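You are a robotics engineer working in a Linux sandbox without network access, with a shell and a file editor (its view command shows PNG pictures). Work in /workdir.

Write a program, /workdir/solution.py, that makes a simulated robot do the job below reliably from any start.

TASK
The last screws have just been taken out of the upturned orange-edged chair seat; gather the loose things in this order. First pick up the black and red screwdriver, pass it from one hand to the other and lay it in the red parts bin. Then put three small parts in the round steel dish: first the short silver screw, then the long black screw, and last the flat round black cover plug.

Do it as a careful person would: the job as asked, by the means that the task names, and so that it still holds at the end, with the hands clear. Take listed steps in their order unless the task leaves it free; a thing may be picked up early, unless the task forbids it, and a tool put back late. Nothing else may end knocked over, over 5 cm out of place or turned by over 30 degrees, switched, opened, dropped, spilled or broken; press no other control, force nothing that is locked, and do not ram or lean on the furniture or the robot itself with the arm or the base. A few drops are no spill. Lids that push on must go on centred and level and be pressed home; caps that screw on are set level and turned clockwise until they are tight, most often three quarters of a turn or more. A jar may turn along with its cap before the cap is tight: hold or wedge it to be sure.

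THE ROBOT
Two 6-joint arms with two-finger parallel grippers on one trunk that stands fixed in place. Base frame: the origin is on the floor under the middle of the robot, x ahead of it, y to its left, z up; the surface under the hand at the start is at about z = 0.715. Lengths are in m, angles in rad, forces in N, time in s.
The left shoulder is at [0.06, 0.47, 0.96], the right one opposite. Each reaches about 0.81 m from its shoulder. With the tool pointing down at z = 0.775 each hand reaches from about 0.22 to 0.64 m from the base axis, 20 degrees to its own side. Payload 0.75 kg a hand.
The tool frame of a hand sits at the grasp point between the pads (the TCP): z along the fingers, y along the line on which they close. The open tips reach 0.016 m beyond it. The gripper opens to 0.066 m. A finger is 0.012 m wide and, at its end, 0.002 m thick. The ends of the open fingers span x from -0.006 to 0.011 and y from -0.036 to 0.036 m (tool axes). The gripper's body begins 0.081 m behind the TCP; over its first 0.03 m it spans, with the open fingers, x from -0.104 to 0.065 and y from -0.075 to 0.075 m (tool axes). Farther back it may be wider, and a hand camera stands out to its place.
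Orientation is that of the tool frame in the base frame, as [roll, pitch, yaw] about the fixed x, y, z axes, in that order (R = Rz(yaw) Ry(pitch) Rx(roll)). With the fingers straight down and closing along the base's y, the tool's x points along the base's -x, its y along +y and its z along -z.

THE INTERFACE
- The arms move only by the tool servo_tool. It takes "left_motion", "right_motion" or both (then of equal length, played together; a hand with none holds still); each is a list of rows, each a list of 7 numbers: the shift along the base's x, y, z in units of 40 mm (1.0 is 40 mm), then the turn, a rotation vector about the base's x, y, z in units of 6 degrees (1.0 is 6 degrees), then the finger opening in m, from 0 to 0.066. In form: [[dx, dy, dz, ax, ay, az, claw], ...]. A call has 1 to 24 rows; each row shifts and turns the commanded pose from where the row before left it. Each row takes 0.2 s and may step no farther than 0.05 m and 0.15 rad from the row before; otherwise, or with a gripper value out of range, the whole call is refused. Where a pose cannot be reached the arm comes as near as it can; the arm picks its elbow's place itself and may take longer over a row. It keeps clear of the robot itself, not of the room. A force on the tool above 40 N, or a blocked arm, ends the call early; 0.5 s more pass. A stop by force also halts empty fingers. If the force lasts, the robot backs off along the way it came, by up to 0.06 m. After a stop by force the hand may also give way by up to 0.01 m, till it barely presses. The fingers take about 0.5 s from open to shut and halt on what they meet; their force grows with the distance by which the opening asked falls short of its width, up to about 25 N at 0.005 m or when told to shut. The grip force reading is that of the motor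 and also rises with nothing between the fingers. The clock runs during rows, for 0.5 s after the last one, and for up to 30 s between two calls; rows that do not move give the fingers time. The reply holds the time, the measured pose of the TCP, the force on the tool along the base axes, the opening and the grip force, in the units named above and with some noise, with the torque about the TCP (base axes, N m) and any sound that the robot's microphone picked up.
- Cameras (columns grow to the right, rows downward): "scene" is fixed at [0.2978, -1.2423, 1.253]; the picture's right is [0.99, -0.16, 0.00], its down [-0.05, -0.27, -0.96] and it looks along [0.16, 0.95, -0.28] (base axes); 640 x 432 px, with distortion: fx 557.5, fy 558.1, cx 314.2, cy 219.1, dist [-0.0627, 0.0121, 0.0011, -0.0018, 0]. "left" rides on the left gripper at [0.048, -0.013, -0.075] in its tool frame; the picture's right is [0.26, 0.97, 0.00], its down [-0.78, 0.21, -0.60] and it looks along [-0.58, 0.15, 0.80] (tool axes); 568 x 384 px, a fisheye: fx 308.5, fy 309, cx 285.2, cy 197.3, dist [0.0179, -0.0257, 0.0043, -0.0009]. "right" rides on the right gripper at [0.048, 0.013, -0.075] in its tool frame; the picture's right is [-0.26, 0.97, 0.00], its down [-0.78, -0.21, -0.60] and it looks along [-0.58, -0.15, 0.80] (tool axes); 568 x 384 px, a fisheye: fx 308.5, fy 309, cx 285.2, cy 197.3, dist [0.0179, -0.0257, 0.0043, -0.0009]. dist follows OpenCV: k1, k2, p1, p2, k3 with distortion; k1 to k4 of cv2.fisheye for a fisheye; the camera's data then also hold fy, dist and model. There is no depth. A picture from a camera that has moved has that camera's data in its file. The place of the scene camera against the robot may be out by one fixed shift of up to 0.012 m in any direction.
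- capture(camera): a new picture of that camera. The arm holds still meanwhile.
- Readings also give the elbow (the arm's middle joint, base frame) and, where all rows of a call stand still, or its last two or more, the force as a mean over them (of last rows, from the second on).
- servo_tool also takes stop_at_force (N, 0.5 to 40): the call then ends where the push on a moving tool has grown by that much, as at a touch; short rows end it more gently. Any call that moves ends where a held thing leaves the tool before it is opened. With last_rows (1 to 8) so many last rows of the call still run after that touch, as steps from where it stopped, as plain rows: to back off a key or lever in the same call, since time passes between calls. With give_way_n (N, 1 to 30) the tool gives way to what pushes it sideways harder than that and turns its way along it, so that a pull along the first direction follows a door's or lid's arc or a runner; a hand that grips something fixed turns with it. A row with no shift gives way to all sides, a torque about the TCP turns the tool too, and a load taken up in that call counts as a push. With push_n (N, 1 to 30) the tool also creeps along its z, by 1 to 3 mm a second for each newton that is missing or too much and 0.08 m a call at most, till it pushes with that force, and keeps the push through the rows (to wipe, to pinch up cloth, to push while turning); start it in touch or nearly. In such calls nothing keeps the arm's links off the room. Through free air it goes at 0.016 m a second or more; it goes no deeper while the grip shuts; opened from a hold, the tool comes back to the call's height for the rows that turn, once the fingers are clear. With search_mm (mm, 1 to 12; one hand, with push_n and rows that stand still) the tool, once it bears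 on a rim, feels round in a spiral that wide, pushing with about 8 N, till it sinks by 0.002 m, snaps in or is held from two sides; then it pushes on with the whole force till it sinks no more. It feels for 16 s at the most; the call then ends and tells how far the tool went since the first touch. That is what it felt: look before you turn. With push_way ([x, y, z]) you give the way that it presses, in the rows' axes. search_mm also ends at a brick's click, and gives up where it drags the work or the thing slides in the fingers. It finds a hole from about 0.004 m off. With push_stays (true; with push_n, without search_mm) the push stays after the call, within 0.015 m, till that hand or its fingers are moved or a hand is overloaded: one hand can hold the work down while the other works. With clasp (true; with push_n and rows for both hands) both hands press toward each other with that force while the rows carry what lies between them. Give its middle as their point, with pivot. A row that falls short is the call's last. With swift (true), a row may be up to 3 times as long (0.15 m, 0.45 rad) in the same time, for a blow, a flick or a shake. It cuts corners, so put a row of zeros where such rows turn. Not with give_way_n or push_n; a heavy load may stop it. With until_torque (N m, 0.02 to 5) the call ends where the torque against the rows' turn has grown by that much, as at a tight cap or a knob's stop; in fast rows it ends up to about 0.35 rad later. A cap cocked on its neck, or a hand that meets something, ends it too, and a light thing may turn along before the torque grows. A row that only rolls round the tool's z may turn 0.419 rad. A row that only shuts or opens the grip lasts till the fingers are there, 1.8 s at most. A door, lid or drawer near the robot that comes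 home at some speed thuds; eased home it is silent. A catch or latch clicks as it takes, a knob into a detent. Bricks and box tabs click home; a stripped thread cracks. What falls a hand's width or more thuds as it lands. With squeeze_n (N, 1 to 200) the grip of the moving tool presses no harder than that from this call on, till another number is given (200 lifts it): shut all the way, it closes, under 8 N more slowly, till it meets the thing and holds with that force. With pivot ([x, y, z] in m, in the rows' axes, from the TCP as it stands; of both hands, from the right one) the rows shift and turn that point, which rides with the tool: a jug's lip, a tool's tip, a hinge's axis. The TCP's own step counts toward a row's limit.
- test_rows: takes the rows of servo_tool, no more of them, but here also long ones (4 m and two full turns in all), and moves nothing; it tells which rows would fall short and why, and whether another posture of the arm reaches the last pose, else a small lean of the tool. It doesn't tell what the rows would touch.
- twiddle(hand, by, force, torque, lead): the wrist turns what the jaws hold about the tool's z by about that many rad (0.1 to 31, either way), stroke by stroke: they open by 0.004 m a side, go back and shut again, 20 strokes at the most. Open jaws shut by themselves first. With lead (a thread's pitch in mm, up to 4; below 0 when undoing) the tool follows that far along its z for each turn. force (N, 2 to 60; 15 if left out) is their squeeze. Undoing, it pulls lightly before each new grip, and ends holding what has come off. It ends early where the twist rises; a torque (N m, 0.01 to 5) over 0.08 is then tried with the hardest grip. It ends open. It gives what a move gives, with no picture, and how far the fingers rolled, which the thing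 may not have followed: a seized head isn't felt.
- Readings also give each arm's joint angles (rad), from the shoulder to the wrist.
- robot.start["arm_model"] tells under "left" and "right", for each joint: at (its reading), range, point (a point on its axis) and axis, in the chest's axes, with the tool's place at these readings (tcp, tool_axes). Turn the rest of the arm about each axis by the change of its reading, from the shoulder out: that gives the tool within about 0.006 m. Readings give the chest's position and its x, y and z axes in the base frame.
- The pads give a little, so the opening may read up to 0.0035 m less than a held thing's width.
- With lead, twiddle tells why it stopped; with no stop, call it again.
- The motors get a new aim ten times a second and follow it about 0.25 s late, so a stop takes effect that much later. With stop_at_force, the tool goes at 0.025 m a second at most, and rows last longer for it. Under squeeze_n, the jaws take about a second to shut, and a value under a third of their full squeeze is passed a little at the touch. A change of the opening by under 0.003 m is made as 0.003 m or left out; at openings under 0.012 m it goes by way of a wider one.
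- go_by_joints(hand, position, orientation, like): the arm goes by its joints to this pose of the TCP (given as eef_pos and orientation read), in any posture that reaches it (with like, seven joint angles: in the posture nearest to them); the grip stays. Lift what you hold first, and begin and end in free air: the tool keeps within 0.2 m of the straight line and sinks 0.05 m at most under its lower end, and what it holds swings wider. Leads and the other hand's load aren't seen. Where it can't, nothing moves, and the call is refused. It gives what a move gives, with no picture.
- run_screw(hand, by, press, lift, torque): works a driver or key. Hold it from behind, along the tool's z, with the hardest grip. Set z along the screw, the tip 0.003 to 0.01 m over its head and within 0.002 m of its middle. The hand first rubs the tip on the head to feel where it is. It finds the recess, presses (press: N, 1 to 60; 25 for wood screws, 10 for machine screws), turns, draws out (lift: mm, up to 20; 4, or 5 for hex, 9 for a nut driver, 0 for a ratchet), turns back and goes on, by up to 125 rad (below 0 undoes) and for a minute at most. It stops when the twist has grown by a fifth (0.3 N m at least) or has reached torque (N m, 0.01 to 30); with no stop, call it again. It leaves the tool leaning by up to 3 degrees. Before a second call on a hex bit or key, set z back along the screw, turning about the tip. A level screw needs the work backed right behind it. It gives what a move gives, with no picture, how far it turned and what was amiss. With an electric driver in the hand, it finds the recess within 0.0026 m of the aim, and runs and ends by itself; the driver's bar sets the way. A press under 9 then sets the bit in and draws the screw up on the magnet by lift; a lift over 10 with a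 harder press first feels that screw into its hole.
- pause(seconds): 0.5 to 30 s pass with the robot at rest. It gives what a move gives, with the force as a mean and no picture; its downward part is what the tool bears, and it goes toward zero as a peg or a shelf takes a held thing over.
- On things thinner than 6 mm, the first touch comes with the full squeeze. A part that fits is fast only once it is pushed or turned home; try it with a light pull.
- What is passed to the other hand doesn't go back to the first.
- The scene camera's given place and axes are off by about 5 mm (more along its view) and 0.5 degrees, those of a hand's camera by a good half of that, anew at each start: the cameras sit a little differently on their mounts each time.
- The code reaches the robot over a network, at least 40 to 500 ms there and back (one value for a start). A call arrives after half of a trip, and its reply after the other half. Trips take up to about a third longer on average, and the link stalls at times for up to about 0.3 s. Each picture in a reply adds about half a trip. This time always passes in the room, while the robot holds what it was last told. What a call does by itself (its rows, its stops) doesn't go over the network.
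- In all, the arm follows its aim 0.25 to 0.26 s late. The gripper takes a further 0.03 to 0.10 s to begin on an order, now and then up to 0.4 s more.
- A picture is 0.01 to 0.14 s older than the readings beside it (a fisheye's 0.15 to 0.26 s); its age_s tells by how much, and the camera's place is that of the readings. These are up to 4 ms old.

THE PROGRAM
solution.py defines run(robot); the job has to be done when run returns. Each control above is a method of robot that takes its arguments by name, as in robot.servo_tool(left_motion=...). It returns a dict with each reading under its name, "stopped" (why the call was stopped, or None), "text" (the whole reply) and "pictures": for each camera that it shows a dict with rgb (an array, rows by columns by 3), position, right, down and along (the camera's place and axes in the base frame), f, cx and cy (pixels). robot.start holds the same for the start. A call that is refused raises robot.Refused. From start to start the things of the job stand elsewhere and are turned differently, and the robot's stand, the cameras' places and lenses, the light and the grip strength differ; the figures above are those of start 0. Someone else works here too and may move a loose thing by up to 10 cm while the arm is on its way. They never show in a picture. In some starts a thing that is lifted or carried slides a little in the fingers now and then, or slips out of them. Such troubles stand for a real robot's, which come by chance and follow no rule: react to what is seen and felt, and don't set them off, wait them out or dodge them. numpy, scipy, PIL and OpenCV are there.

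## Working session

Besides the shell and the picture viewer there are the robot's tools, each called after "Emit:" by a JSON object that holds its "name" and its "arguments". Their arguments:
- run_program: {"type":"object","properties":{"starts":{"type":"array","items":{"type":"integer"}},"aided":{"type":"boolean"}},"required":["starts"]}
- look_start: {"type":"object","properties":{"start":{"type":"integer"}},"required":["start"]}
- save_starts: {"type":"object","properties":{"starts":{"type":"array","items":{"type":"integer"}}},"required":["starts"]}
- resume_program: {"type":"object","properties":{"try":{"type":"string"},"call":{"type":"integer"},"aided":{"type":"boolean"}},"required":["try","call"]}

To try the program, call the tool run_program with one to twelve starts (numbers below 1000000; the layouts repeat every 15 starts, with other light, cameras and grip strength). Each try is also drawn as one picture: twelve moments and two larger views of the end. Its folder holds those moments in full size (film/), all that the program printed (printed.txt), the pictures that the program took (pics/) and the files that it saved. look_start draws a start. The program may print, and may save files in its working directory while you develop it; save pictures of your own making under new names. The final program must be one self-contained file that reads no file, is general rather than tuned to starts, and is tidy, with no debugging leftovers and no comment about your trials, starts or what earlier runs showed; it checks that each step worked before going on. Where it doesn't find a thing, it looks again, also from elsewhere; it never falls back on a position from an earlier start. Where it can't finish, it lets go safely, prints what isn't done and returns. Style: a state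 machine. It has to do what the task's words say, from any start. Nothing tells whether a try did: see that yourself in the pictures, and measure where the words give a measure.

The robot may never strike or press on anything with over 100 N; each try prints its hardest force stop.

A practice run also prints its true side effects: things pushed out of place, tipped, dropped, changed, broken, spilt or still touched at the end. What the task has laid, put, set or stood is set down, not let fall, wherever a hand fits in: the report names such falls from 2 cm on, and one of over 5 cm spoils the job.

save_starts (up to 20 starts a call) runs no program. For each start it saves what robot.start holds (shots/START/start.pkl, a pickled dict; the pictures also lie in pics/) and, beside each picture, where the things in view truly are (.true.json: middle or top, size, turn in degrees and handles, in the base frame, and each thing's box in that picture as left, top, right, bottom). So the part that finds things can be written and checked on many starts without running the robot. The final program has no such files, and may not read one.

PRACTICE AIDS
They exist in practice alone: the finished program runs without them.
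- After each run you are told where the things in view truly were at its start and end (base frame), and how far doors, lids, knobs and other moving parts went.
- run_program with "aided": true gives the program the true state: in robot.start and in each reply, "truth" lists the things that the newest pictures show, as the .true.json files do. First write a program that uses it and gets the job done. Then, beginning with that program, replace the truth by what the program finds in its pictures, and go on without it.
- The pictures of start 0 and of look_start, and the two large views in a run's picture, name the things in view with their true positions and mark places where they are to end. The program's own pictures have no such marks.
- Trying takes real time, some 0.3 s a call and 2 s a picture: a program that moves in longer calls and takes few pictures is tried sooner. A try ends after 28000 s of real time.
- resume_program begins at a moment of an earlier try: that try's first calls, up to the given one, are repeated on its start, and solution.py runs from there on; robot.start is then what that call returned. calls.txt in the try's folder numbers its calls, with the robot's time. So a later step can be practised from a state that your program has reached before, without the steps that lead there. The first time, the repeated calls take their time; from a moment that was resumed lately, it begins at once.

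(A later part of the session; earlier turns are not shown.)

```bash
cd /workdir/dev && cat parts/40_things*
```

```text
# ---------------------------------------------------------------- the dish and the bin

def polish(score, start, steps):
    """The parameters near `start` with the highest score."""
    simplex = start + np.vstack([np.zeros(len(steps)), np.diag(steps)])
    return minimize(lambda values: -score(values), start, method="Nelder-Mead",
                    options={"initial_simplex": simplex, "xatol": 3e-4, "fatol": 1.0, "maxfev": 250}).x


class Dish(namedtuple("Dish", "place score")):
    RIM, FLOOR, TOP, FLOOR_Z = 0.061, 0.045, TABLE_Z + 0.023, TABLE_Z + 0.002
    PITCH = 0.001

    @classmethod
    def sightings(cls, view, seat, known=None):
        """A circle of the rim's size where grey steel gives way to yellow wood; less will do at the known place."""
        sheet = view.sheet(view.target(TABLE_Z), 0.36, 0.0015, cls.TOP, coarsest=0.004)
        _, red, yellow = tints(sheet.rgb, 1.3)
        seen = morph(sheet.seen & seat.surface(view, sheet, 0.0) & (red < 0.6), cv2.MORPH_ERODE, 2)
        slopes = np.dstack(np.gradient(yellow))
        slopes *= (seen / np.hypot(length(slopes), 0.012))[..., None]
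        offsets = np.dstack(np.mgrid[-45:46, -45:46]) * sheet.pitch
        ring = np.exp(-((length(offsets) - cls.RIM) / sheet.pitch) ** 2)

        def round_rim(image, weights):
            return cv2.filter2D(image, -1, ring * weights / ring.sum(), borderType=cv2.BORDER_CONSTANT)

        outward = sum(round_rim(slopes[..., k], offsets[..., k] / cls.RIM) for k in (0, 1))
        scores = outward / (round_rim(1.0 * seen, 0.8) + 0.2)
        if known:
            scores += 0.12 * (length((sheet.places() - known.place)[..., :2]) < 0.01)
        _, best, _, spot = cv2.minMaxLoc(scores)
        return [cls(at_height(sheet.place(spot), cls.FLOOR_Z), best)] if best > 0.6 else []

    def contents(self, view):
        """The spots of the floor that something covers, one for each square of PITCH, from the dish's middle."""
        sheet = view.sheet(self.place, self.RIM, self.PITCH, self.FLOOR_Z)
        offsets = sheet.places() - self.place
        floor = sheet.seen & (length(offsets) < self.FLOOR - 0.003)
        rgb = np.where(floor[..., None], sheet.rgb, np.median(sheet.rgb[floor], axis=0)).astype(np.uint8)
        marks = np.abs(tints(rgb, 0.7)[0] - tints(cv2.medianBlur(rgb, 45))[0]) > 0.25
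        DBG.append((sheet.rgb,morph(morph(marks, cv2.MORPH_CLOSE, 3), cv2.MORPH_OPEN, 2)))  #DBG
        return offsets[morph(morph(marks, cv2.MORPH_CLOSE, 3), cv2.MORPH_OPEN, 2)]

    def distance(self, points):
        """Distance to the sloping wall."""
        offset = np.c_[length((points - self.place)[:, :2]) - self.FLOOR, points[:, 2] - self.FLOOR_Z]
        wall = np.array([self.RIM - self.FLOOR, self.TOP - self.FLOOR_Z])
        return length(offset - np.clip(offset @ wall / (wall @ wall), 0, 1)[:, None] * wall)


class Bin(namedtuple("Bin", "frame maps")):
    """The bin's frame, and the views it rests on, each with a map that is 1 for red and -1 for other colours."""

    HEIGHT, FLOOR_Z = 0.125, TABLE_Z + 0.003
    # Opposite corners of the two sides, the back, the low front and the ledge inside the back.
    WALLS = np.array([[(-0.075, -0.1175, 0), (-0.070, 0.1175, 0.125)], [(0.070, -0.1175, 0), (0.075, 0.1175, 0.125)],
                      [(-0.075, 0.113, 0), (0.075, 0.1175, 0.125)], [(-0.075, -0.1175, 0), (0.075, -0.110, 0.068)],
                      [(-0.075, 0.102, 0.105), (0.075, 0.1175, 0.125)]])
    # The inner top edges of the front, the back and the sides: bearing and distance from the middle, and height.
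    EDGES = [(-np.pi / 2, 0.110, 0.068), (np.pi / 2, 0.102, 0.125), (0.0, 0.07, 0.125), (np.pi, 0.07, 0.125)]
    FLOOR = np.array([(-0.075, -0.1175, 0), (0.075, 0.1175, 0.003)])
    OUTLINES = np.array([list(itertools.product(*np.linspace(*box, 5).T)) for box in [*WALLS[:4], FLOOR]])

    @property
    def place(self):
        return self.frame.p

    @classmethod
    def find(cls, views, seat, known=None):
        """Fits the bin to the red in these views, along with those of the known bin if they all agree."""
        maps, spots = [], []
        for view in views:
            kinds, clear = colours(view.rgb), view.clear() > 0
            rows, columns = np.nonzero(morph(kinds.red & clear, cv2.MORPH_OPEN, 6)[::4, ::4])
            places = view.slide_to(view.camera.p + view.rays(4.0 * np.c_[columns, rows]), TABLE_Z + 0.06)
            places = places[(seat.beyond(places) > 0) & (length(places - view.camera.p) < 0.7)]
            if len(places) > 60:
                spots.append(places)
                maps.append((view, ((2.0 * kinds.red - 1) * (clear & ~kinds.orange))[::2, ::2].copy()))
        if not maps:
            return None
        middle = np.median(np.vstack(spots), axis=0)
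        alone = cls.fitted(maps, [Pose(middle, rot_z(yaw)) for yaw in np.arange(4) * np.pi / 4])
        if alone.match(maps) < 0.55 * sum((evidence > 0).sum() for _, evidence in maps):
            return None
        joint = known and cls.fitted(known.maps + maps, [known.frame, alone.frame])
        LOG('bin agree',joint and round(joint.match(maps) / alone.match(maps),3))  #DBG
        return joint if joint and joint.match(maps) > 0.92 * alone.match(maps) else alone

    @classmethod
    def fitted(cls, maps, guesses):
        def placed(values):
            return cls(Pose(at_height(values, TABLE_Z), rot_z(values[2])), maps)

        def score(values):
            return placed(values).match(maps)

        best = max((polish(score, np.r_[guess.p[:2], bearing(guess.R[:, 0])], (0.03, 0.03, 0.3)) for guess in guesses),
                   key=score)
        return placed(max((polish(score, best + [0, 0, yaw], (0.01, 0.01, 0.1)) for yaw in np.arange(4) * np.pi / 2),
                          key=score))

    def match(self, maps):
        return sum(evidence[self.cover(view, self.OUTLINES)].sum() for view, evidence in maps)

    def cover(self, view, solids):
        """Mask, at half the picture's size, of these convex solids in the bin's frame."""
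        mask = np.zeros(view.rgb[::2, ::2, 0].shape, np.uint8)
        for pixels in view.project(self.frame.out(solids)):
            cv2.fillConvexPoly(mask, cv2.convexHull((pixels * 8).astype(np.int32)), 1, shift=4)
        return mask > 0

    def holds_handle(self, view):
        """Whether a black thing of some size shows against the red inside, which tinges it."""
        inside = self.cover(view, self.OUTLINES) & self.cover(view, at_height(self.OUTLINES[-1:], self.HEIGHT))
        inside = morph(inside & (view.clear()[::2, ::2] > 0), cv2.MORPH_ERODE, 5)
        light, red, yellow = (tint[::2, ::2] for tint in tints(view.rgb))
        black = (red < 0.6 * np.median(red[inside])) & (yellow < 0.2) & (light < np.median(light[inside]) + 0.2)
        area = morph(black & inside, cv2.MORPH_OPEN, 1).sum() * (2 * length(self.place - view.camera.p) / view.focal[0]) ** 2
        LOG('handle area',round(1e6*area))  #DBG
        return area > 500e-6

    def distance(self, points):
        offset = np.abs(self.frame.into(points)[:, None] - self.WALLS.mean(1)) - np.ptp(self.WALLS, axis=1) / 2
        return length(np.maximum(offset, 0)).min(1)

    @staticmethod
    def has_moved(before, after):
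        """Whether broad, full red and wood have changed places between two pictures of the fixed camera."""
        changed = sum(morph(bulk(colours(one).red & (tints(one)[1] > 0.7), 5) & colours(other).wood, cv2.MORPH_OPEN, 1).sum()
                      for one, other in ((before, after), (after, before)))
        LOG('bin change',changed)  #DBG
        return changed > 300


# ---------------------------------------------------------------- the screwdriver

class Driver(namedtuple("Driver", "butt axis score")):
    name = "screwdriver"
    LENGTH, BELLY, NECK, BALANCE, BUTT_HEIGHT, DIP = 0.234, 0.045, 0.122, 0.08, 0.017, 0.06
    STATIONS = np.array([0.016, 0.036, 0.056, 0.076, 0.096, 0.118, 0.136, 0.15, 0.165, 0.18, 0.195, 0.213, 0.231])
    RADII = np.array([0.0165, 0.0155, 0.0155, 0.014, 0.012, 0.012, 0.005, *[0.003] * 6])

    def at(self, station):
        return self.butt + np.multiply.outer(station, self.axis)

    @property
    def place(self):
        return self.at(self.LENGTH / 2)

    def carried(self, pose):
        return self._replace(butt=pose.out(self.butt), axis=pose.R @ self.axis)

    def spheres(self):
        return np.c_[self.at(self.STATIONS), self.RADII]

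    def distance(self, points):
        return (cdist(points, self.at(self.STATIONS)) - self.RADII).min(1)

    @classmethod
    def lying(cls, x, y, heading, ground):
        """At rest, with the middle of its red inlays at x, y."""
        axis = (rot_z(heading) @ rot_y(cls.DIP))[:, 0]
        return cls(at_height([x, y] - 0.067 * axis[:2], ground + cls.BUTT_HEIGHT), axis, 0.0)

    @staticmethod
    def evidence(view):
        light, red, yellow = tints(view.rgb, 0.8)
        return np.clip((red - 1.5 * np.maximum(yellow, 0) - 0.1) / 0.3, 0, 1), light - 2 * yellow, view.clear()

    def likeness(self, view, evidence):
        """How well the red inlays and the bright shaft show where this pose puts them, each up to 1."""
        redness, shine, clear = evidence
        across = unit(np.cross(self.axis, view.camera.p - self.butt))
        facing = np.cross(across, self.axis)

        def probe(image, stations, sideways, lift):
            pixels = view.project(self.at(stations)[:, None] + np.outer(sideways, across) + np.outer(lift, facing))
            return sample(image, pixels), sample(clear, pixels)

        def red_in(stations, sideways, lift=0.0):
            values, seen = probe(redness, stations, sideways, lift)
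            return (values * seen).sum() / (seen.sum() + 0.1 * seen.size)

        sine, cosine = np.sin(np.linspace(-1.1, 1.1, 13)), np.cos(np.linspace(-1.1, 1.1, 13))
        inlays = (2.0 * red_in(np.linspace(0.034, 0.100, 24), 0.014 * sine, 0.014 * cosine)
                  - red_in(np.r_[0.018:0.031:5j, 0.104:0.118:5j], 0.012 * sine, 0.012 * cosine)
                  - 2.0 * red_in(np.linspace(0.02, 0.12, 20), [-0.023, -0.018, 0.018, 0.023])
                  + 0.2 * red_in(np.linspace(0.1255, 0.1285, 3), 0.008 * sine, 0.008 * cosine))
        values, seen = probe(shine, np.linspace(0.131, 0.219, 30), [-0.008, -0.001, 0.001, 0.008], 0.0)
        ridge = np.tanh((values[:, 1:3].mean(1) - values[:, [0, 3]].max(1)) / 0.5)
        seen = seen.all(1)
        return np.array([inlays, np.maximum(ridge, -0.1) @ seen / (seen.sum() + 5)])

    def seen_again(self, view, normal):
        """The pose near this one that the view shows, or None; along `normal` it is the least in doubt."""
        across = unit(np.cross(self.axis, view.camera.p - self.butt))
        evidence, sideways = self.evidence(view), unit(across - 0.8 * (across @ normal) * normal)

        def moved(along, aside, angle):
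            axis = unit(self.axis + angle * sideways)
            return Driver(self.at(0.1 + along) + aside * sideways - 0.1 * axis, axis, 0.0)

        def score(values):
            return moved(*values).likeness(view, evidence).sum() - length(values * np.array([1, 1, 0.1]))

        guesses = sorted(itertools.product(np.linspace(-0.024, 0.024, 5), np.linspace(-0.032, 0.032, 17),
                                           np.linspace(-0.4, 0.4, 17)), key=score)
        best = max((polish(score, np.array(guess), (0.004, 0.002, 0.02)) for guess in guesses[-3:]), key=score)
        LOG('seen_again',best*1000,moved(*best).likeness(view, evidence))  #DBG
        return moved(*best) if (moved(*best).likeness(view, evidence) > [0.1, 0.35]).all() else None

    def between_fingers(self, pose):
        """This pose in the frame of a hand whose fingers have drawn it to their middle."""
        held = self.carried(pose.inverse())
        return Driver(held.butt * [1, 0, 1], unit(held.axis * [1, 0, 1]), 0.0)

    def sagged(self, angle):
        """This pose in the hand after the heavy handle has swung down between the pads."""
        return self.carried(Pose.holding(PADS, PADS, rot_y(np.sign(self.axis[0]) * angle)))

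    def swept(self):
        """Balls that cover it in the hand, however far its butt may swing down."""
        return np.vstack([self.sagged(angle).spheres()[0] for angle in (1.4, 1.05, 0.7, 0.35)] + [self.spheres()])

    def sag_in(self, view):
        """By what angle the hand's own camera shows the black handle to have swung down from this pose."""
        light, red, yellow = tints(view.rgb)
        black = morph((red < 0.6) & (yellow < 0.2) & (light < np.log(140)), cv2.MORPH_CLOSE, 4)
        evidence = (black - 0.5) * view.clear(of_load=False)
        stations = np.linspace(self.STATIONS[0], self.NECK - 0.004, 24)

        def score(values):
            angle, askew, slide = values
            local = view.arm.mount.into(self.sagged(angle).at(stations + slide) + np.outer(stations - self.NECK, [0, askew, 0]))
            radii = view.focal[0] * np.interp(stations, self.STATIONS, self.RADII) / length(local)
            mask = np.zeros(black.shape, np.uint8)
            for (column, row), radius in zip(16 * view.lens(local), 16 * radii):
                cv2.circle(mask, (int(column), int(row)), int(radius), 1, -1, shift=4)
            return evidence[mask > 0].sum() - 100 * abs(angle) - 2e4 * abs(slide)

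        guess = max(itertools.product(np.arange(0, 1.2, 0.05), np.linspace(-0.09, 0.09, 7), [0.0]), key=score)
        DBG.append((evidence,polish(score, np.array(guess), (0.05, 0.02, 0.002)),[round(max(score((a,k,0)) for k in np.linspace(-.09,.09,7))) for a in np.arange(-0.2,1,0.1)]))  #DBG
        LOG('sag',DBG[-1][1])  #DBG
        return max(polish(score, np.array(guess), (0.05, 0.02, 0.002))[0], 0.0)

    @classmethod
    def sightings(cls, view, seat):
        found, evidence = [], cls.evidence(view)
        for ground in (SEAT_Z, TABLE_Z):
            sheet = view.sheet(view.target(ground), 0.33, 0.0015, ground + 0.025)
            _, red, yellow = tints(sheet.rgb, 0.6)
            inlays = (red - 1.5 * np.maximum(yellow, 0) > 0.25) & sheet.seen & seat.surface(view, sheet, 0.005)
            _, _, stats, middles = cv2.connectedComponentsWithStats(morph(inlays, cv2.MORPH_CLOSE, 5).astype(np.uint8))
            areas = stats[:, cv2.CC_STAT_AREA] * sheet.pitch ** 2

            def score(values):
                return cls.lying(*values, ground).likeness(view, evidence).sum()

            for x, y, _ in sheet.place(middles[(areas > 250e-6) & (areas < 4000e-6)]):
                guesses = sorted(([x, y, heading] for heading in np.radians(np.arange(0, 360, 1.5))), key=score)
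                best = max((polish(score, np.array(guess), (0.004, 0.004, 0.02)) for guess in guesses[-2:]), key=score)
                driver = cls.lying(*best, ground)
                likeness = driver.likeness(view, evidence)
                if likeness.min() > 0.35 and likeness.mean() > 0.6 and seat.ground(driver.at(cls.BALANCE)) == ground:
                    found.append(driver._replace(score=likeness.mean()))
        return found


# ---------------------------------------------------------------- the small parts

class Sighting(namedtuple("Sighting", "places axes scores ground")):
    """A small part as seen: its place, its axis and a score for each way that it might rest."""

    @property
    def score(self):
        return self.scores.max()

    @property
    def place(self):
        return self.places[self.scores.argmax()]

    @property
    def axis(self):
        return self.axes[self.scores.argmax()]

    def joined(self, other):
        """Two views agree on the place only for the right way of resting."""
        discord = (length(self.places - other.places) / 0.008) ** 2
        return self._replace(places=(self.places + other.places) / 2, scores=(self.scores + other.scores) / 2 - discord)


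def neighbours(mask, middle):
    """The patches of a mask other than the one that fills most of its middle."""
    _, labels = cv2.connectedComponents(morph(mask, cv2.MORPH_CLOSE, 2).astype(np.uint8))
    own = 1 + np.bincount(labels[middle], minlength=2)[1:].argmax()
    return morph((labels > 0) & (labels != own), cv2.MORPH_DILATE, 1)


class Part(namedtuple("Part", "name finish head thick shank long")):
    """A round head (radius, thickness) with a shank (radius) that ends `long` from the head's top.

    Its place is the middle of the head, and its axis points from there along the shank.
    """

    # Least and most by which a finish differs from the ground in brightness, redness and yellowness.
    TINTS = {("silver", SEAT_Z): [(0.3, -0.07, -0.07), (1.5, 0.07, 0.1)],
             ("bronzed", SEAT_Z): [(-1.2, 0.05, 0.03), (-0.05, 0.22, 0.17)],
             ("silver", TABLE_Z): [(-0.6, -0.15, -0.35), (0.8, 0.03, -0.045)],
             ("bronzed", TABLE_Z): [(-1.8, -0.03, -0.3), (-0.4, 0.15, 0.0)],
             ("black", TABLE_Z): [(-1.4, -0.15, -0.4), (-0.15, 0.0, -0.1)]}
    PITCH, HALF, REACH = 0.0007, 42, 20

    @property
    def area(self):
        return np.pi * self.head ** 2

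    def spheres(self, place, axis):
        """Balls (x, y, z, radius) that cover it, with a little to spare."""
        stations = [0.0, max(self.long - self.thick / 2 - self.shank, 0.0)]
        return np.c_[place + np.outer(stations, axis), [self.head + 0.003, self.shank + 0.003]]

    def handhold(self, found):
        """The point to pinch, the fingertips' height over the ground, and the heading to pinch across."""
        if abs(found.axis[2]) < 0.9:
            return found.place, 0.0015, bearing(found.axis)
        return at_height(found.place, found.ground + self.long - 0.002), self.thick + 0.0022, None

    def postures(self):
        """The ways it can rest: the height of its place, and its axis."""
        yield self.thick / 2, UP
        yield self.long - self.thick / 2, -UP
        if self.long > 2 * self.head:
            dip = np.arctan2(self.head - self.shank, self.long - self.thick)
            for heading in np.radians(np.arange(0, 360, 10)):
                yield self.head * np.cos(dip), (rot_z(heading) @ rot_y(dip))[:, 0]

    def silhouette(self, view, sheet, place, axis):
        across = unit(np.cross(axis, [0.6, 0.0, 0.8] if abs(axis[2]) > 0.9 else UP))
        angles = np.linspace(0, 2 * np.pi, 20, endpoint=False)
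        ring = np.outer(np.cos(angles), across) + np.outer(np.sin(angles), np.cross(axis, across))
        mask = np.zeros((2 * self.HALF + 1,) * 2, np.uint8)
        for radius, end in ((self.head, self.thick / 2), (self.shank, self.long - self.thick / 2)):
            points = np.vstack([place + radius * ring + along * axis for along in (-self.thick / 4, end)])
            pixels = sheet.pixel(view.slide_to(points, sheet.z)) - sheet.pixel(view.slide_to(place, sheet.z))
            cv2.fillConvexPoly(mask, cv2.convexHull(((pixels + self.HALF) * 16).astype(np.int32)), 1, shift=4)
        return cv2.GaussianBlur(mask.astype(np.float32), (0, 0), 0.7)

    def evidence(self, difference, kinds, ground):
        """How much each pixel looks like this part rather than like the ground, from 0 to 1."""
        light, red, yellow = difference
        grey = (-yellow - 0.05) / 0.08
        if ground == SEAT_Z and self.finish == "silver":
            # An upright head is bright all over; on its side the screw also mirrors the dark cloth.
            bright = (light - 0.12) / 0.23
            upright = morph(bulk(morph(bright > 0.5, cv2.MORPH_CLOSE, 3), 7), cv2.MORPH_DILATE, 8)
            likeness = np.maximum(bright, np.minimum(cv2.dilate(bright, disc(7)) - 1, (-light - 0.22) / 0.25) * ~upright)
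        elif ground == SEAT_Z:
            likeness = np.maximum((red + yellow - 0.04) / 0.1, (-light - 0.25) / 0.35)
        elif self.finish == "bronzed":
            likeness = (-light - 0.35) / 0.3
        elif self.finish == "silver":
            likeness = np.maximum(grey, np.minimum(cv2.dilate(grey, disc(4)), (-light - 0.15) / 0.2))
        else:
            likeness = np.minimum(grey, (-light - 0.05) / 0.15)
        if ground == TABLE_Z:
            likeness[bulk(kinds.dark, 0.016 / self.PITCH)] = 0
        return np.clip(likeness, 0, 1).astype(np.float32)

    def sightings(self, view, seat):
        found = []
        for ground in (z for z in (SEAT_Z, TABLE_Z) if (self.finish, z) in self.TINTS):
            sheet = view.sheet(view.target(ground), 0.26, self.PITCH, ground + 0.006, coarsest=0.002)
            small = cv2.medianBlur(cv2.resize(sheet.rgb, None, fx=0.25, fy=0.25, interpolation=cv2.INTER_AREA), 21)
            difference = np.subtract(tints(sheet.rgb, 0.7), tints(cv2.resize(small, sheet.seen.shape)))
            blobs = morph(self.evidence(difference, colours(sheet.rgb), ground) > 0.5, cv2.MORPH_CLOSE, 2)
            blobs = morph(blobs, cv2.MORPH_OPEN, 0.6 * self.shank / sheet.pitch)
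            usable = morph(sheet.seen, cv2.MORPH_ERODE, 14) & seat.surface(view, sheet, 0.004)
            _, _, stats, middles = cv2.connectedComponentsWithStats(blobs.astype(np.uint8))
            sizes = stats[:, cv2.CC_STAT_AREA] * sheet.pitch ** 2 / self.area
            found += [self.examine(view, sheet, middle, ground) for middle in middles[(sizes > 0.3) & (sizes < 4)]
                      if usable[int(middle[1]), int(middle[0])]]
        return [sighting for sighting in found if sighting and sighting.score > 0.66]

    def examine(self, view, sheet, middle, ground):
        """Tests one blob for the right surroundings, tint and shape."""
        half = self.HALF + self.REACH
        window = cv2.getRectSubPix(sheet.rgb, (2 * half + 1,) * 2, tuple(middle))
        radius = length(np.dstack(np.mgrid[-half:half + 1, -half:half + 1])) * sheet.pitch
        around, kinds = np.abs(radius - 0.022) < 0.005, colours(window)
        bare = around & (kinds.dark if ground == SEAT_Z else kinds.wood | kinds.glare)
        if bare.sum() < 0.45 * around.sum():
            return None
        tint = np.array(tints(window, 0.7))
        difference = tint - np.median(tint[:, bare], axis=1)[:, None, None]
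        evidence = self.evidence(difference, kinds, ground) * ((radius < 0.024) & (tint[1] < 0.4))
        evidence[neighbours(evidence > 0.5, radius < self.head)] *= 0.25
        weight = evidence * (difference[0] > 0) if (self.finish, ground) == ("silver", SEAT_Z) else evidence
        mean = (difference * weight).sum((1, 2)) / (weight.sum() + 1)
        least, most = self.TINTS[self.finish, ground]
        is_ring = evidence[radius < 0.003].mean() < evidence[np.abs(radius - 0.0068) < 0.001].mean() - 0.3
        if is_ring or (mean < least).any() or (mean > most).any():
            DBG.append((Sighting(np.array([sheet.place(middle)]),np.array([UP]),np.array([-1.0-is_ring]),ground), window[20:-20,20:-20], evidence[20:-20,20:-20], mean))  #DBG
            return None
        evidence, fits = cv2.morphologyEx(evidence, cv2.MORPH_CLOSE, disc(3)), []
        for height, axis in self.postures():
            mask = self.silhouette(view, sheet, view.slide_to(sheet.place(middle), ground + height), axis)
            _, shared, _, spot = cv2.minMaxLoc(cv2.matchTemplate(evidence, mask, cv2.TM_CCORR))
            fits.append((view.slide_to(sheet.place(middle + spot - self.REACH), ground + height), axis,
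                         2 * shared / ((mask ** 2).sum() + (evidence ** 2).sum())))
        DBG.append((Sighting(*map(np.array, zip(*fits)), ground), window[20:-20,20:-20], evidence[20:-20,20:-20], mean))  #DBG
        return Sighting(*map(np.array, zip(*fits)), ground)


DBG=[]  #DBG
SHORT_SCREW = Part("short silver screw", "silver", head=0.0068, thick=0.004, shank=0.0028, long=0.016)
LONG_SCREW = Part("long black screw", "bronzed", head=0.007, thick=0.004, shank=0.003, long=0.024)
PLUG = Part("cover plug", "black", head=0.011, thick=0.0025, shank=0.008, long=0.009)
```

```bash
cd /workdir/dev && cat parts/60_job* | head -420
```

```text
# ---------------------------------------------------------------- the job

# Hand, place of the tool, swing off the line from the shoulder and lean, both in degrees.
SURVEY = [("right", (0.36, -0.42, 1.02), 0, -10), ("left", (0.38, 0.33, 1.02), 15, -12),
          ("left", (0.52, 0.25, 0.98), 35, -5), ("left", (0.50, 0.10, 0.96), 10, 8),
          ("left", (0.36, 0.08, 0.96), 55, 0), ("left", (0.36, 0.22, 0.94), -25, 10),
          ("right", (0.52, -0.33, 1.00), -15, -10), ("right", (0.50, -0.14, 0.98), 15, 3),
          ("right", (0.42, 0.02, 0.96), -20, 20), ("right", (0.30, 0.00, 0.94), -35, 0),
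          ("right", (0.30, -0.18, 0.96), 15, -15)]
SEARCH_SPOTS = [np.array(spot) for spot in itertools.product((0.28, 0.42, 0.56, 0.7), (-0.36, -0.18, 0.0, 0.18, 0.36))]
HOVER = 0.035 * UP
MOST_SETBACKS = 7
MOST_SETBACKS = 3  #DBG


class Job:
    """The state machine: each state is a method that does one step, checks it and returns the next state."""

    def __init__(self, robot):
        self.robot, self.scene = robot, Scene()
        self.left, self.right = self.arms = [Arm(robot, "left"), Arm(robot, "right")]
        self.calibration = None
        self.todo = [Driver, SHORT_SCREW, LONG_SCREW, PLUG]
        self.setbacks = Counter()
        self.passed = False
        self.arm = self.left
        self.leads, self.doubted = {}, np.zeros(3)
        self.overview = robot.start["pictures"]["scene"]["rgb"]
        self.found = self.held = self.relay = None
        self.if_holding, self.if_empty = None, self.survey

    def run(self):
        state = self.survey
        while state:
            LOG('STATE', state.__name__)  #DBG
            try:
                state = state()
            except (Trouble, self.robot.Refused) as trouble:
                print(f"{state.__name__}: {trouble}")
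                LOG('TROUBLE',trouble)  #DBG
                self.setbacks[len(self.todo)] += 1
                retry = self.recover if self.setbacks[len(self.todo)] <= MOST_SETBACKS else self.give_up
                state = {self.give_up: self.finish, self.finish: None}.get(state, retry)
        print("Not put away: " + ", ".join(thing.name for thing in self.todo) if self.todo else "All put away.")

    # ------------------------------------------------------------ moving and looking

    def other(self, arm):
        return self.right if arm is self.left else self.left

    def travel(self, arm, pose, opening=None):
        gap = arm.gap if opening is None else opening
        arm.follow(self.scene.route(arm, self.other(arm), pose, max(gap, arm.gap)), opening)
        arm.learn_bias()

    def park(self, arm):
        place = np.array([0.34, arm.shoulder[1], 1.0])
        if length(arm.pose.p - place) > 0.08:
            self.travel(arm, Pose(place, downward(0.0, 0.0)))

    def go(self, arm, pose, opening=None):
        self.park(self.other(arm))
        self.travel(arm, pose, opening)

    def look(self, arm):
        view = View(arm, self.robot.capture(camera=arm.side)["pictures"][arm.side])
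        if self.calibration:
            self.calibration.add(view, self.scene.seat)
        return view

    def note_dish(self, views):
        """Takes the dish's place from these views, and tells whether they show it."""
        dishes = [dish for view in views for dish in Dish.sightings(view, self.scene.seat, self.scene.dish)]
        LOG('dish',dishes[-2:])  #DBG
        self.scene.dish = max(dishes, key=merit, default=self.scene.dish)
        return bool(dishes)

    def note_bin(self, views):
        found = Bin.find(views, self.scene.seat, self.scene.bin)
        LOG('bin',found and (found.place,round(np.degrees(bearing(found.frame.R[:,0]))),len(found.maps)))  #DBG
        self.scene.bin = found or self.scene.bin
        return bool(found)

    def bin_moved(self):
        """Whether the fixed camera shows the bin elsewhere than last time; the earlier views of it then count no more."""
        before, self.overview = self.overview, self.robot.capture(camera="scene")["pictures"]["scene"]["rgb"]
        gains = white_balance([before])
        moved = Bin.has_moved(recoloured(before, gains), recoloured(self.overview, gains))
        if moved and self.scene.bin:
            self.scene.bin = self.scene.bin._replace(maps=[])
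        return moved

    def reaches(self, place):
        return [length((place - arm.shoulder)[:2]) for arm in self.arms]

    def look_at(self, target, distance, arm=None, slant=0.0):
        if arm is None:
            left, right = self.reaches(target)
            arm = self.right if right < max(left, 0.68) else self.left
        pose = self.scene.lookout(arm, target, distance, slant)
        if pose:
            self.go(arm, pose, None if len(arm.load) else OPEN)
        return self.look(arm)

    def spots_round(self, place):
        """Where to look for a thing: where it was last, if anywhere, and then ever farther round there."""
        spots = SEARCH_SPOTS
        if place is not None:
            spots = [place] + sorted(spots, key=lambda spot: length(spot - place[:2]))
        return [at_height(spot, self.scene.seat.ground(spot)) for spot in spots]

    def seek_bin(self):
        """Looks at the bin, and from further sides if fewer than three views show it where it now stands."""
        self.bin_moved()
        if not any(self.note_bin([self.look_at(spot + 0.06 * UP, 0.35, self.right)])
                   for spot in self.spots_round(self.scene.bin and self.scene.bin.place)):
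            raise Trouble("the bin is not in sight")
        for ahead, slant in ((-0.06, 0.35), (0.06, -0.35), (-0.06, -0.35)):
            if len(self.scene.bin.maps) < 3:
                self.note_bin([self.look_at(self.scene.bin.place + [ahead, 0.0, 0.06], 0.35, self.right, slant=slant)])

    def seek_dish(self):
        """Finds the dish and returns a view that is aimed at it."""
        for spot in self.spots_round(self.scene.dish and self.scene.dish.place):
            for _ in range(3):
                view = self.look_at(spot, 0.25, self.right)
                if not self.note_dish([view]):
                    break
                if length(self.scene.dish.place - spot) < 0.02:
                    return view
                spot = self.scene.dish.place
        raise Trouble("the dish is not in sight")

    def shut(self, arm, narrowest, widest):
        arm.set_fingers(0.0, 0.006)
        LOG('gap', arm.side, arm.gap)  #DBG
        if not narrowest <= arm.gap <= widest:
            width = arm.gap
            arm.set_fingers(min(width + 0.03, OPEN))
            arm.line(backed(arm.pose, 0.06))
            raise Trouble(f"the {arm.side} fingers shut to {1000 * width:.0f} mm, which is no proper hold")

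    @staticmethod
    def lift(arm, height):
        arm.line(backed(arm.pose, 0.02).shifted(height * UP))

    @staticmethod
    def let_go(arm, by):
        arm.load = NO_LOAD
        arm.set_fingers(min(arm.gap + by, OPEN), 0.005)

    def release_at(self, arm, pose, by):
        arm.line(pose, step=0.004, free=False)
        LOG('release err',(arm.pose.p-pose.p)*1000)  #DBG
        arm.insist_on(pose, 0.012)
        SNAP(self,'pre-release')  #DBG
        self.let_go(arm, by)
        arm.line(backed(arm.pose, 0.06))

    # ------------------------------------------------------------ states

    def survey(self):
        views = []
        for side, place, swing, lean in SURVEY:
            arm, place = getattr(self, side), np.array(place) + 0.01 * self.setbacks[len(self.todo)] * UP
            self.go(arm, Pose(place, downward(arm.bearing_to(place) + np.radians(swing), np.radians(lean))), OPEN)
            views.append(self.look(arm))
        for arm in self.arms:
            own = [view for view in views if view.arm is arm]
            fit_mount(arm, own)
            gains = white_balance([view.rgb for view in own])
            arm.gains = arm.gains * gains
            for view in own:
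                view.rgb = recoloured(view.rgb, gains)
                view.refresh()
        calibration = Calibration(self.arms, views, Seat(views))
        self.scene.seat, self.calibration = Seat(views), calibration
        self.note_dish(views)
        self.note_bin(views)
        for thing in self.todo:
            sightings = [found for view in views for found in thing.sightings(view, self.scene.seat)]
            if sightings:
                self.leads[thing] = max(sightings, key=merit).place
        self.if_empty = self.find_containers
        return self.find_containers

    def find_containers(self):
        if not self.scene.dish:
            self.seek_dish()
        if not self.scene.bin:
            self.seek_bin()
        return self.find_driver

    def find_driver(self):
        for spot in self.spots_round(self.leads.get(Driver)):
            sightings = Driver.sightings(self.look_at(spot, 0.32), self.scene.seat)
            if sightings:
                self.found = max(sightings, key=merit)
                self.leads[Driver] = self.found.place
                return self.pick_driver
        raise Trouble("the screwdriver is not in sight")

    def driver_pinch(self, arm, station, slack, steepest):
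        place, ground = self.found.at(station), self.scene.seat.ground(self.found.at(Driver.BALANCE))
        return self.scene.pinch(arm, ground, place, 0.0025, bearing(self.found.axis), slack, 0.06, steepest)

    def grip_driver(self, arm, pose, narrowest):
        self.arm = arm
        self.go(arm, backed(pose, 0.07), 0.06)
        view = self.look(arm)
        LOG('still there',self.found.likeness(view, Driver.evidence(view)))  #DBG
        if self.found.likeness(view, Driver.evidence(view)).max() < 0.35:
            raise Trouble("the screwdriver is no longer where it was")
        arm.approach(pose)
        self.shut(arm, narrowest, 0.036)
        self.held = self.found.between_fingers(arm.pose)

    def pick_driver(self):
        """The left hand takes the handle by its belly, which leaves the neck for the right one."""
        arm = self.right if self.passed else self.left
        pose = self.driver_pinch(arm, Driver.NECK if self.passed else Driver.BELLY, 0.03, 0.5)
        if not pose:
            return self.draw_driver
        self.grip_driver(arm, pose, 0.015)
        if self.passed:
            arm.load, self.if_holding = self.held.swept(), self.lay_driver
            self.lift(arm, 0.03)
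        else:
            arm.load, self.if_holding = self.held.spheres(), self.hand_over
        return self.if_holding

    def part_places(self):
        return np.reshape([place for thing, place in self.leads.items() if thing is not Driver], (-1, 3))

    def draw_driver(self):
        """Slides a screwdriver that lies too far off for a good hold nearer to the hand."""
        arms = [self.right] if self.passed else self.arms
        for station, arm in itertools.product((Driver.NECK, 0.025, 0.17, 0.21), arms):
            pose = self.driver_pinch(arm, station, 0.4 if station < 0.15 else 0.7, 0.85)
            if pose:
                self.grip_driver(arm, pose, 0.001)
                ground = self.scene.seat.ground(self.found.at(Driver.BALANCE))
                goal = self.scene.resting(arm, self.held, ground, arms[0], self.part_places())
                arm.line(pose.shifted(0.008 * UP), free=False)
                arm.line(goal.shifted(0.005 * UP), free=False)
                self.leads[Driver] = self.held.carried(goal).place
                self.release_at(arm, goal, 0.025)
                return self.find_driver
        raise Trouble("the screwdriver is out of reach")

    def hand_over(self):
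        scene, giver, taker = self.scene, self.left, self.right
        wanted = scene.neck_grip(taker)
        give, take = scene.meeting(giver, self.held, taker, wanted)
        self.lift(giver, 0.03)
        self.go(giver, give)
        giver.settle(give, 0.005)
        self.travel(taker, scene.watching(take), OPEN)
        driver = self.held.carried(giver.pose).seen_again(self.look(taker), giver.pose.R[:, 1])
        if not driver:
            raise Trouble("the right camera does not see the screwdriver in the left hand")
        axes = turn(np.cross(take.R @ wanted.axis, driver.axis)) @ take.R
        taker.approach(Pose.holding(wanted.at(Driver.NECK), driver.at(Driver.NECK), axes), scene.NECK_GAP)
        SNAP(self,'pre-take')  #DBG
        self.shut(taker, 0.015, 0.036)
        self.held = driver.between_fingers(taker.pose)
        self.arm, self.passed, self.if_holding, taker.load = taker, True, self.lay_driver, self.held.swept()
        self.let_go(giver, 0.04)
        giver.line(backed(giver.pose, 0.07))
        SNAP(self,'taken')  #DBG
        return self.lay_driver

    def lay_driver(self):
        scene, arm = self.scene, self.arm
        self.seek_bin()
        plan = scene.plan_laying(arm, self.held)
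        if not plan:
            raise Trouble("the hand cannot get the screwdriver down into the bin")
        rest, over, pose = plan
        self.leads[Driver], self.if_empty = rest.place, self.check_driver
        self.go(arm, over)
        if self.bin_moved() and length(scene.bin.place - self.doubted) > 0.008:
            self.doubted = scene.bin.place
            raise Trouble("the bin seems to have moved")
        LOG('rest',rest.place,np.degrees([bearing(rest.axis),np.arcsin(rest.axis[2])]))  #DBG
        self.lower_driver(arm, over, pose)
        SNAP(self,'pre-release')  #DBG
        self.let_go(arm, 0.016)
        scene.laid = rest
        arm.line(backed(arm.pose, 0.09))
        return self.check_driver

    def lower_driver(self, arm, over, pose):
        """Sets the butt on the bin's floor; if the handle has sagged, the hand then sinks on an arc round the butt."""
        def butt(sag):
            return self.held.sagged(sag).at(Driver.STATIONS[0])

        mouth = at_height(over.out(butt(0.0)), TABLE_Z + Bin.HEIGHT + 0.03)
        entry = Pose.holding(butt(self.held.sag_in(self.look(arm))), mouth, over.R)
        arm.line(entry)
        arc = [Pose.holding(butt(sag), pose.out(butt(0.0)), pose.R)
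               for sag in [*np.arange(1.1 * self.held.sag_in(self.look(arm)), 0.09, -0.12), 0.0]]
        arm.line(arc[0].toward(entry, 0.25))
        for step in [arc[0].toward(entry, 0.08)] + arc:
            arm.line(step, step=0.004, free=False)
            LOG('arc err',(arm.pose.p-step.p)*1000,round(1000*length(arm.pose.p - pose.p)))  #DBG
            if length(arm.pose.p - pose.p) > 0.028:
                arm.insist_on(step, 0.014)
            elif length(arm.pose.p - step.p) > 0.008:
                break

    def check_driver(self):
        for slant in (0.0, 0.35, -0.35):
            view = self.look_at(self.scene.bin.place + 0.06 * UP, 0.3, self.right, slant=slant)
            SNAP(self,'laid')  #DBG
            if self.note_bin([view]) and self.scene.bin.holds_handle(view):
                return self.next_thing()
        self.scene.laid, self.if_empty = None, self.find_driver
        raise Trouble("the screwdriver is not in the bin")

    def next_thing(self):
        self.todo.pop(0)
        self.if_empty = self.find_part
        return self.find_part if self.todo else self.finish

    def sight_part(self, view):
        """The sightings, within reach and outside the dish, of the part whose turn it is."""
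        return [found for found in self.todo[0].sightings(view, self.scene.seat)
                if length((found.place - self.scene.dish.place)[:2]) > Dish.RIM and min(self.reaches(found.place)) < 0.73]

    def demand(self, found):
        """The score that a sighting needs; after a setback, less will do near where the part was last."""
        near = length((found.place - self.leads.get(self.todo[0], np.inf))[:2]) < 0.1
        return 0.72 if near and self.setbacks[len(self.todo)] else 0.8

    def find_part(self):
        """Looks from several sides until two views agree on where the part is and how it rests."""
        part, slants = self.todo[0], itertools.cycle((-0.15, 0.2, -0.4, 0.4))
        for spot in self.spots_round(self.leads.get(part)):
            earlier = []
            for slant in itertools.islice(slants, 4):
                sightings = self.sight_part(self.look_at(spot, 0.21 if earlier else 0.27, slant=slant))
                LOG('sight',[(f.place.round(4),f.axis.round(2),round(f.score,2)) for f in sightings])  #DBG
                self.found = max((new.joined(old) for new in sightings for old in earlier), key=merit, default=None)
                if self.found and self.found.score > self.demand(self.found):
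                    LOG('joined',self.found.place,self.found.axis,self.found.score)  #DBG
                    self.leads[part] = self.found.place
                    return self.pick_part
                best = max(sightings, key=merit, default=None)
                if best and best.score > self.demand(best) - 0.05:
                    spot, earlier = best.place, earlier + sightings
                elif not earlier:
                    break
        raise Trouble(f"the {part.name} is not in sight")

    def part_pinch(self):
        """The hand to take the part, and its pose; an easy pose goes before a tight one, then right before left."""
        for limit, arm in itertools.product((1.1, 4.0), (self.right, self.left)):
            if arm is self.left:
                self.relay = self.scene.relay(self.left, self.right, self.calibration.views)
            pose = self.scene.pinch(arm, self.found.ground, *self.todo[0].handhold(self.found), limit=limit,
                                    best_lean=self.relay[2] if arm is self.left else 0.0)
            if pose:
                return arm, pose
        raise Trouble(f"the {self.todo[0].name} is out of reach")

    def pick_part(self):
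        part, found = self.todo[0], self.found
        arm, pose = self.part_pinch()
        self.arm = arm
        self.go(arm, backed(pose, 0.07), Scene.PART_GAP)
        shift = self.last_look(arm)
        place, pose = found.place + shift, pose.shifted(shift)
        arm.approach(pose)
        SNAP(self,'pre-pinch')  #DBG
        self.shut(arm, 0.0015, 2 * part.head + 0.004)
        if found.axis[2] > 0.9 and arm.gap > part.head + part.shank - 0.001:
            # The very tips have caught the head, which lies flat on the ground: take the shank instead.
            arm.set_fingers(Scene.PART_GAP)
            arm.approach(pose.shifted(0.0015 * UP))
            self.shut(arm, 0.0015, 2 * part.head + 0.004)
        self.held = Hold(arm.pose.into(at_height(place, found.ground)) * [1, 0, 1], np.arcsin(-pose.R[2, 0]))
        arm.load = part.spheres(arm.pose.into(place) * [1, 0, 1], found.axis @ pose.R)
        self.if_holding = self.lay_part if arm is self.right else self.bring_nearer
        self.lift(arm, 0.015)
        SNAP(self,'lifted')  #DBG
        return self.if_holding

    def last_look(self, arm):
        """By how much the hand, just short of the part, sees it off its place."""
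        posture = self.found.scores.argmax()
        shifts = [seen.places[posture] - self.found.place for seen in self.sight_part(self.look(arm)) if seen.score > 0.8]
        shift = min(shifts, key=length, default=np.zeros(3))
        LOG('shift',shift*1000,len(shifts))  #DBG
        if length(shift) > 0.008:
            self.leads[self.todo[0]] = self.found.place + shift
            raise Trouble(f"the {self.todo[0].name} is no longer where it was")
        return shift

    def set_down(self, pose):
        self.go(self.arm, pose.shifted(0.02 * UP))
        self.arm.line(pose.shifted(0.008 * UP), step=0.004)
        self.leads[self.todo[0]] = pose.out(self.held.foot)
        self.release_at(self.arm, pose, 0.014)

    def bring_nearer(self):
        """The left hand cannot reach the dish, so it sets the part down where the right one can."""
        pose = self.held.over(self.left, *self.relay)
        self.go(self.left, pose.shifted(HOVER))
        self.note_dish([self.look(self.left)])
        LOG('room',self.scene.elbow_room(self.calibration.views)(self.relay[0]))  #DBG
        if self.scene.elbow_room(self.calibration.views)(self.relay[0]) < 0.02:
            self.relay = self.scene.relay(self.left, self.right, self.calibration.views, self.held.lean)
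            raise Trouble("the spot on the table is no longer bare")
        self.set_down(pose)
        return self.find_part

    def lay_part(self):
```

```bash
cd /workdir/dev && sed -n 420,500p parts/60_job.py; cat parts/20_view.py parts/25_seat.py
```

```text
    def lay_part(self):
        scene, arm = self.scene, self.arm
        expected, pose = scene.dish.place, scene.dish_pose(arm, self.held)
        self.if_empty = self.check_part
        self.go(arm, pose.shifted(HOVER))
        if not self.note_dish([self.look(arm)]):
            self.seek_dish()
        if length(scene.dish.place - expected) > 0.01:
            raise Trouble("the dish is no longer where it was")
        self.set_down(pose.shifted(scene.dish.place - expected))
        return self.check_part

    def check_part(self):
        part, view = self.todo[0], self.seek_dish()
        contents = self.scene.dish.contents(view)
        new = cdist(contents, self.scene.contents).min(1, initial=1.0) > 0.004
        LOG('contents',len(self.scene.contents),len(contents),new.sum())  #DBG
        if new.sum() * Dish.PITCH ** 2 < 0.3 * part.area:
            self.if_empty = self.find_part
            raise Trouble(f"the {part.name} is not in the dish")
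        self.scene.contents = contents
        return self.next_thing()

    def recover(self):
        """Gets the hands into free air and takes the job up again where it stands."""
        reply = self.robot.pause(seconds=0.5)
        for arm in (self.other(self.arm), self.arm):
            arm.read(reply)
            halted = arm.halted
            if len(arm.load) and arm.gap < 0.001:
                self.leads[self.todo[0]] = arm.pose.p
            if arm.opening == 0 and (arm.gap < 0.001 or not len(arm.load)):
                self.let_go(arm, 0.02)
            if halted:
                if not len(arm.load):
                    with suppress(Trouble):
                        arm.line(backed(arm.pose, 0.05))
                arm.withdraw()
        return self.if_holding if len(self.arm.load) else self.if_empty

    def give_up(self):
        """Sets down whatever is still in a hand."""
        self.recover()
        arm = self.arm
        if len(arm.load):
            if self.todo[0] is Driver:
                pose = self.scene.resting(arm, self.held, TABLE_Z if self.passed else SEAT_Z, arm, self.part_places())
            else:
                pose = self.held.over(arm, *self.scene.relay(arm, arm, self.calibration.views))
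            self.go(arm, pose.shifted(HOVER))
            self.release_at(arm, pose, 0.025)
        return self.finish

    def finish(self):
        for arm in (self.arm, self.other(self.arm)):
            self.park(arm)


def merit(sighting):
    return sighting.score


def run(robot):
    Job(robot).run()


# ---------------------------------------------------------------- pictures

def finger_points(points, side, gap):
    """Points of a finger (x, depth from the plane of its tip, z) in the tool frame."""
    return (np.asarray(points) + [0, gap / 2, 0]) * [1, side, 1]


class Sheet(namedtuple("Sheet", "rgb seen corner pitch z")):
    """A picture redrawn on a level plane, with columns along x and rows along y."""

    def place(self, pixels):
        return at_height(self.corner + np.asarray(pixels) * self.pitch, self.z)

    def places(self):
        return self.place(np.dstack(np.indices(self.seen.shape)[::-1]))

    def pixel(self, places):
        return (np.asarray(places)[..., :2] - self.corner) / self.pitch

    def inside(self, outline):
        mask = np.zeros(self.seen.shape, np.uint8)
        return cv2.fillPoly(mask, [np.round(self.pixel(outline)).astype(np.int32)], 1) > 0


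class View:
    """A picture of a hand camera, with the joint readings at which it was taken."""

    FINGER_SECTIONS = [(0.0157, -0.002, 0.008, 0.0, 0.0025), (-0.007, -0.0103, 0.0126, 0.002, 0.012),
                       (-0.03, -0.0186, 0.0172, 0.0045, 0.022), (-0.042, -0.023, 0.02, 0.0057, 0.03),
                       (-0.05, -0.026, 0.03, 0.006, 0.04), (-0.058, -0.029, 0.034, 0.006, 0.04),
                       (-0.068, -0.028, 0.031, 0.006, 0.045), (-0.09, -0.02, 0.02, 0.006, 0.045)]

    load=()  #DBG
    def __init__(self, arm, picture):
        self.arm, self.gap, self.load, self.rgb = arm, arm.gap, arm.load, recoloured(picture["rgb"], arm.gains)
        self.focal = np.array([picture["f"], picture["fy"]])
        self.middle = np.array([picture["cx"], picture["cy"]])
        self.bulge = np.r_[np.asarray(picture["dist"])[3::-1], 1.0]
        self.joints = arm.inverse(stated_pose(picture).then(arm.stated_mount.inverse()))
        self.nudge = np.zeros(6)
        self.patterns = {}
        self.refresh()

    def camera_at(self, error, nudge):
        mount = self.arm.mount.nudged(np.r_[0, 0, 0, error[10:]])
        return self.arm.true_pose(self.joints, error).nudged(nudge).then(mount)

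    def refresh(self):
        self.camera = self.camera_at(self.arm.error, self.nudge)

    def lens(self, local):
        off_axis = length(local[..., :2]) + 1e-12
        angle = np.minimum(np.arctan2(off_axis, local[..., 2]), 1.6)
        radius = angle * np.polyval(self.bulge, angle ** 2)
        return self.middle + self.focal * local[..., :2] * (radius / off_axis)[..., None]

    def project(self, points):
        return self.lens(self.camera.into(points))

    def rays(self, pixels):
        flat = (pixels - self.middle) / self.focal
        radius = angle = length(flat)[..., None] + 1e-12
        for _ in range(8):
            angle = radius / np.polyval(self.bulge, angle ** 2)
        return np.concatenate([flat / radius * np.sin(angle), np.cos(angle)], axis=-1) @ self.camera.R.T

    def slide_to(self, points, z):
        """Slides points along their lines of sight to the height z."""
        sight = points - self.camera.p
        return self.camera.p + sight * ((z - self.camera.p[2]) / sight[..., 2:])

    def target(self, z):
        """The middle of what this view shows well of a level plane."""
        return at_height(self.camera.p + 0.8 * (self.camera.p[2] - z) * self.camera.R[:, 2], z)

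    def paint_hull(self, mask, local, value):
        hull = cv2.convexHull(np.round(self.lens(local)).astype(np.int32))
        cv2.fillConvexPoly(mask, hull, value)

    def clear(self, of_load=True):
        """Mask of the pixels that the hand's own fingers and their load leave free."""
        mask = np.ones(self.rgb.shape[:2], np.uint8)
        rings = np.array([[(x, y, z) for x in (x0, x1) for y in np.linspace(y0, y1, 4)]
                          for z, x0, x1, y0, y1 in self.FINGER_SECTIONS])
        for side, k in itertools.product((-1, 1), range(len(rings) - 1)):
            piece = finger_points(rings[k:k + 2].reshape(-1, 3), side, self.gap)
            self.paint_hull(mask, self.arm.mount.into(piece), 0)
        corners = 0.8 * np.array(list(itertools.product((-1, 1), repeat=3)))
        for k in range(len(self.load) if of_load else 0):
            piece = np.vstack([ball[:3] + ball[3] * corners for ball in self.load[k:k + 2]])
            self.paint_hull(mask, self.arm.mount.into(piece), 0)
        return cv2.erode(mask, np.ones((7, 7)), borderValue=0)

    def sheet(self, middle, half, pitch, z, coarsest=0.003):
        """The square round `middle` as it would look from above if it all lay at the height z."""
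        corner = np.asarray(middle[:2]) - half
        steps = np.arange(int(2 * half / pitch) + 1, dtype=np.float32) * pitch
        local = self.camera.into(at_height(corner + np.dstack(np.meshgrid(steps, steps)), z))
        pixels = self.lens(local).astype(np.float32)
        grain = (local ** 2).sum(-1) / max(self.camera.p[2] - z, 1e-3) / self.focal[0]
        seen = (cv2.remap(self.clear(), pixels, None, cv2.INTER_NEAREST) > 0) & (grain < coarsest)
        smooth = cv2.GaussianBlur(self.rgb, (0, 0), max(0.4 * pitch / grain.min(), 0.3))
        rgb = cv2.remap(smooth, pixels, None, cv2.INTER_CUBIC, borderMode=cv2.BORDER_REPLICATE)
        return Sheet(rgb, seen, corner, pitch, z)


def sample(image, pixels):
    return map_coordinates(image, [pixels[..., 1], pixels[..., 0]], order=1, mode="nearest")


def disc(radius):
    size = 2 * int(round(radius)) + 1
    return cv2.getStructuringElement(cv2.MORPH_ELLIPSE, (size, size))


def morph(mask, operation, radius):
    return cv2.morphologyEx(mask.astype(np.uint8), operation, disc(radius)) > 0


def bulk(mask, radius):
    """The part of a mask that discs of this radius fit into."""
    core = cv2.distanceTransform(mask.astype(np.uint8), cv2.DIST_L2, 5) > radius
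    return cv2.distanceTransform((~core).astype(np.uint8), cv2.DIST_L2, 5) <= radius + 1


def tints(rgb, blur=1.0):
    """Log brightness, log of red over green and log of green over blue."""
    logs = np.log(cv2.GaussianBlur(rgb.astype(np.float32), (0, 0), blur) + 6)
    return logs.mean(-1), logs[..., 0] - logs[..., 1], logs[..., 1] - logs[..., 2]


def white_balance(pictures):
    """Gains that take a camera's colour cast out of the grey things, which are the least yellow in its pictures."""
    light, red, yellow = tints(np.vstack(pictures), 2.0)
    grey = (light > np.log(55)) & (light < np.log(150)) & (np.abs(red) < 0.35)
    grey &= yellow < np.percentile(yellow[grey], 8) + 0.08
    gains = np.exp([0.02 - np.median(red[grey]), 0.0, np.median(yellow[grey]) - 0.02])
    return gains / gains.min()


def recoloured(rgb, gains):
    return np.minimum(rgb * gains + 0.5, 255).astype(np.uint8)


Colours = namedtuple("Colours", "orange red wood glare dark")


def colours(rgb):
    light, red, yellow = tints(rgb)
    return Colours(orange=(red > 0.6) & (yellow > 0.4), red=(red > 0.38) & (yellow < 0.36),
                   wood=(red > 0.02) & (red < 0.4) & (yellow > 0.17) & (yellow < 0.8),
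                   glare=(red < 0.4) & (yellow > 0.06) & (light > np.log(165)),
                   dark=(red < 0.17) & (yellow < 0.17) & (light < np.log(140)))


def largest_patch(mask):
    count, labels, stats, _ = cv2.connectedComponentsWithStats(mask.astype(np.uint8))
    if count < 2:
        return mask
    return labels == 1 + stats[1:, cv2.CC_STAT_AREA].argmax()


# ---------------------------------------------------------------- the seat

class Seat:
    """The seat as an upright prism, from the outline of its orange edge."""

    def __init__(self, views):
        sheets = [view.sheet((0.75, 0.1), 0.56, 0.004, SEAT_Z, coarsest=0.012) for view in views]
        share = Colours(*np.sum([np.array(colours(sheet.rgb)) & sheet.seen for sheet in sheets], axis=0)
                        / np.maximum(np.sum([sheet.seen for sheet in sheets], axis=0), 1))
        fabric = largest_patch(morph(morph(share.dark > 0.6, cv2.MORPH_CLOSE, 1), cv2.MORPH_OPEN, 5))
        near = cv2.distanceTransform((~fabric).astype(np.uint8), cv2.DIST_L2, 3) * sheets[0].pitch
        edge = (share.orange > 0.3) & (share.wood < 0.2) & (near < 0.1)
        edge &= cv2.blur(1.0 * edge, (9, 9)) > 0.15
        if fabric.sum() < 3000 or edge.sum() < 50:
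            raise Trouble("the seat is not in sight")
        hull = cv2.convexHull(cv2.findNonZero((edge | (near < 0.02)).astype(np.uint8)))
        self.outline = sheets[0].place(hull[:, 0])[:, :2]
        self.middle = (self.outline.min(0) + self.outline.max(0)) / 2
        self.normals = np.array([rot_z(a)[:2, 0] for a in np.linspace(0, 2 * np.pi, 32, endpoint=False)])
        self.extents = (self.outline @ self.normals.T).max(0)

    def beyond(self, points):
        """How far points lie outside the outline, seen from above."""
        return (points[..., :2] @ self.normals.T - self.extents).max(-1)

    def ground(self, point):
        return SEAT_Z if self.beyond(point) < 0 else TABLE_Z

    def surface(self, view, sheet, margin=0.03):
        """The part of a sheet that shows the seat's fabric or the bare table, whichever it is drawn on."""
        if sheet.z >= SEAT_Z:
            free = sheet.inside(self.outline)
        else:
            shadow = np.vstack([self.outline, view.slide_to(at_height(self.outline, SEAT_Z), sheet.z)[:, :2]])
            free = ~sheet.inside(cv2.convexHull(shadow.astype(np.float32))[:, 0])
        return cv2.distanceTransform(free.astype(np.uint8), cv2.DIST_L2, 3) * sheet.pitch > margin
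```

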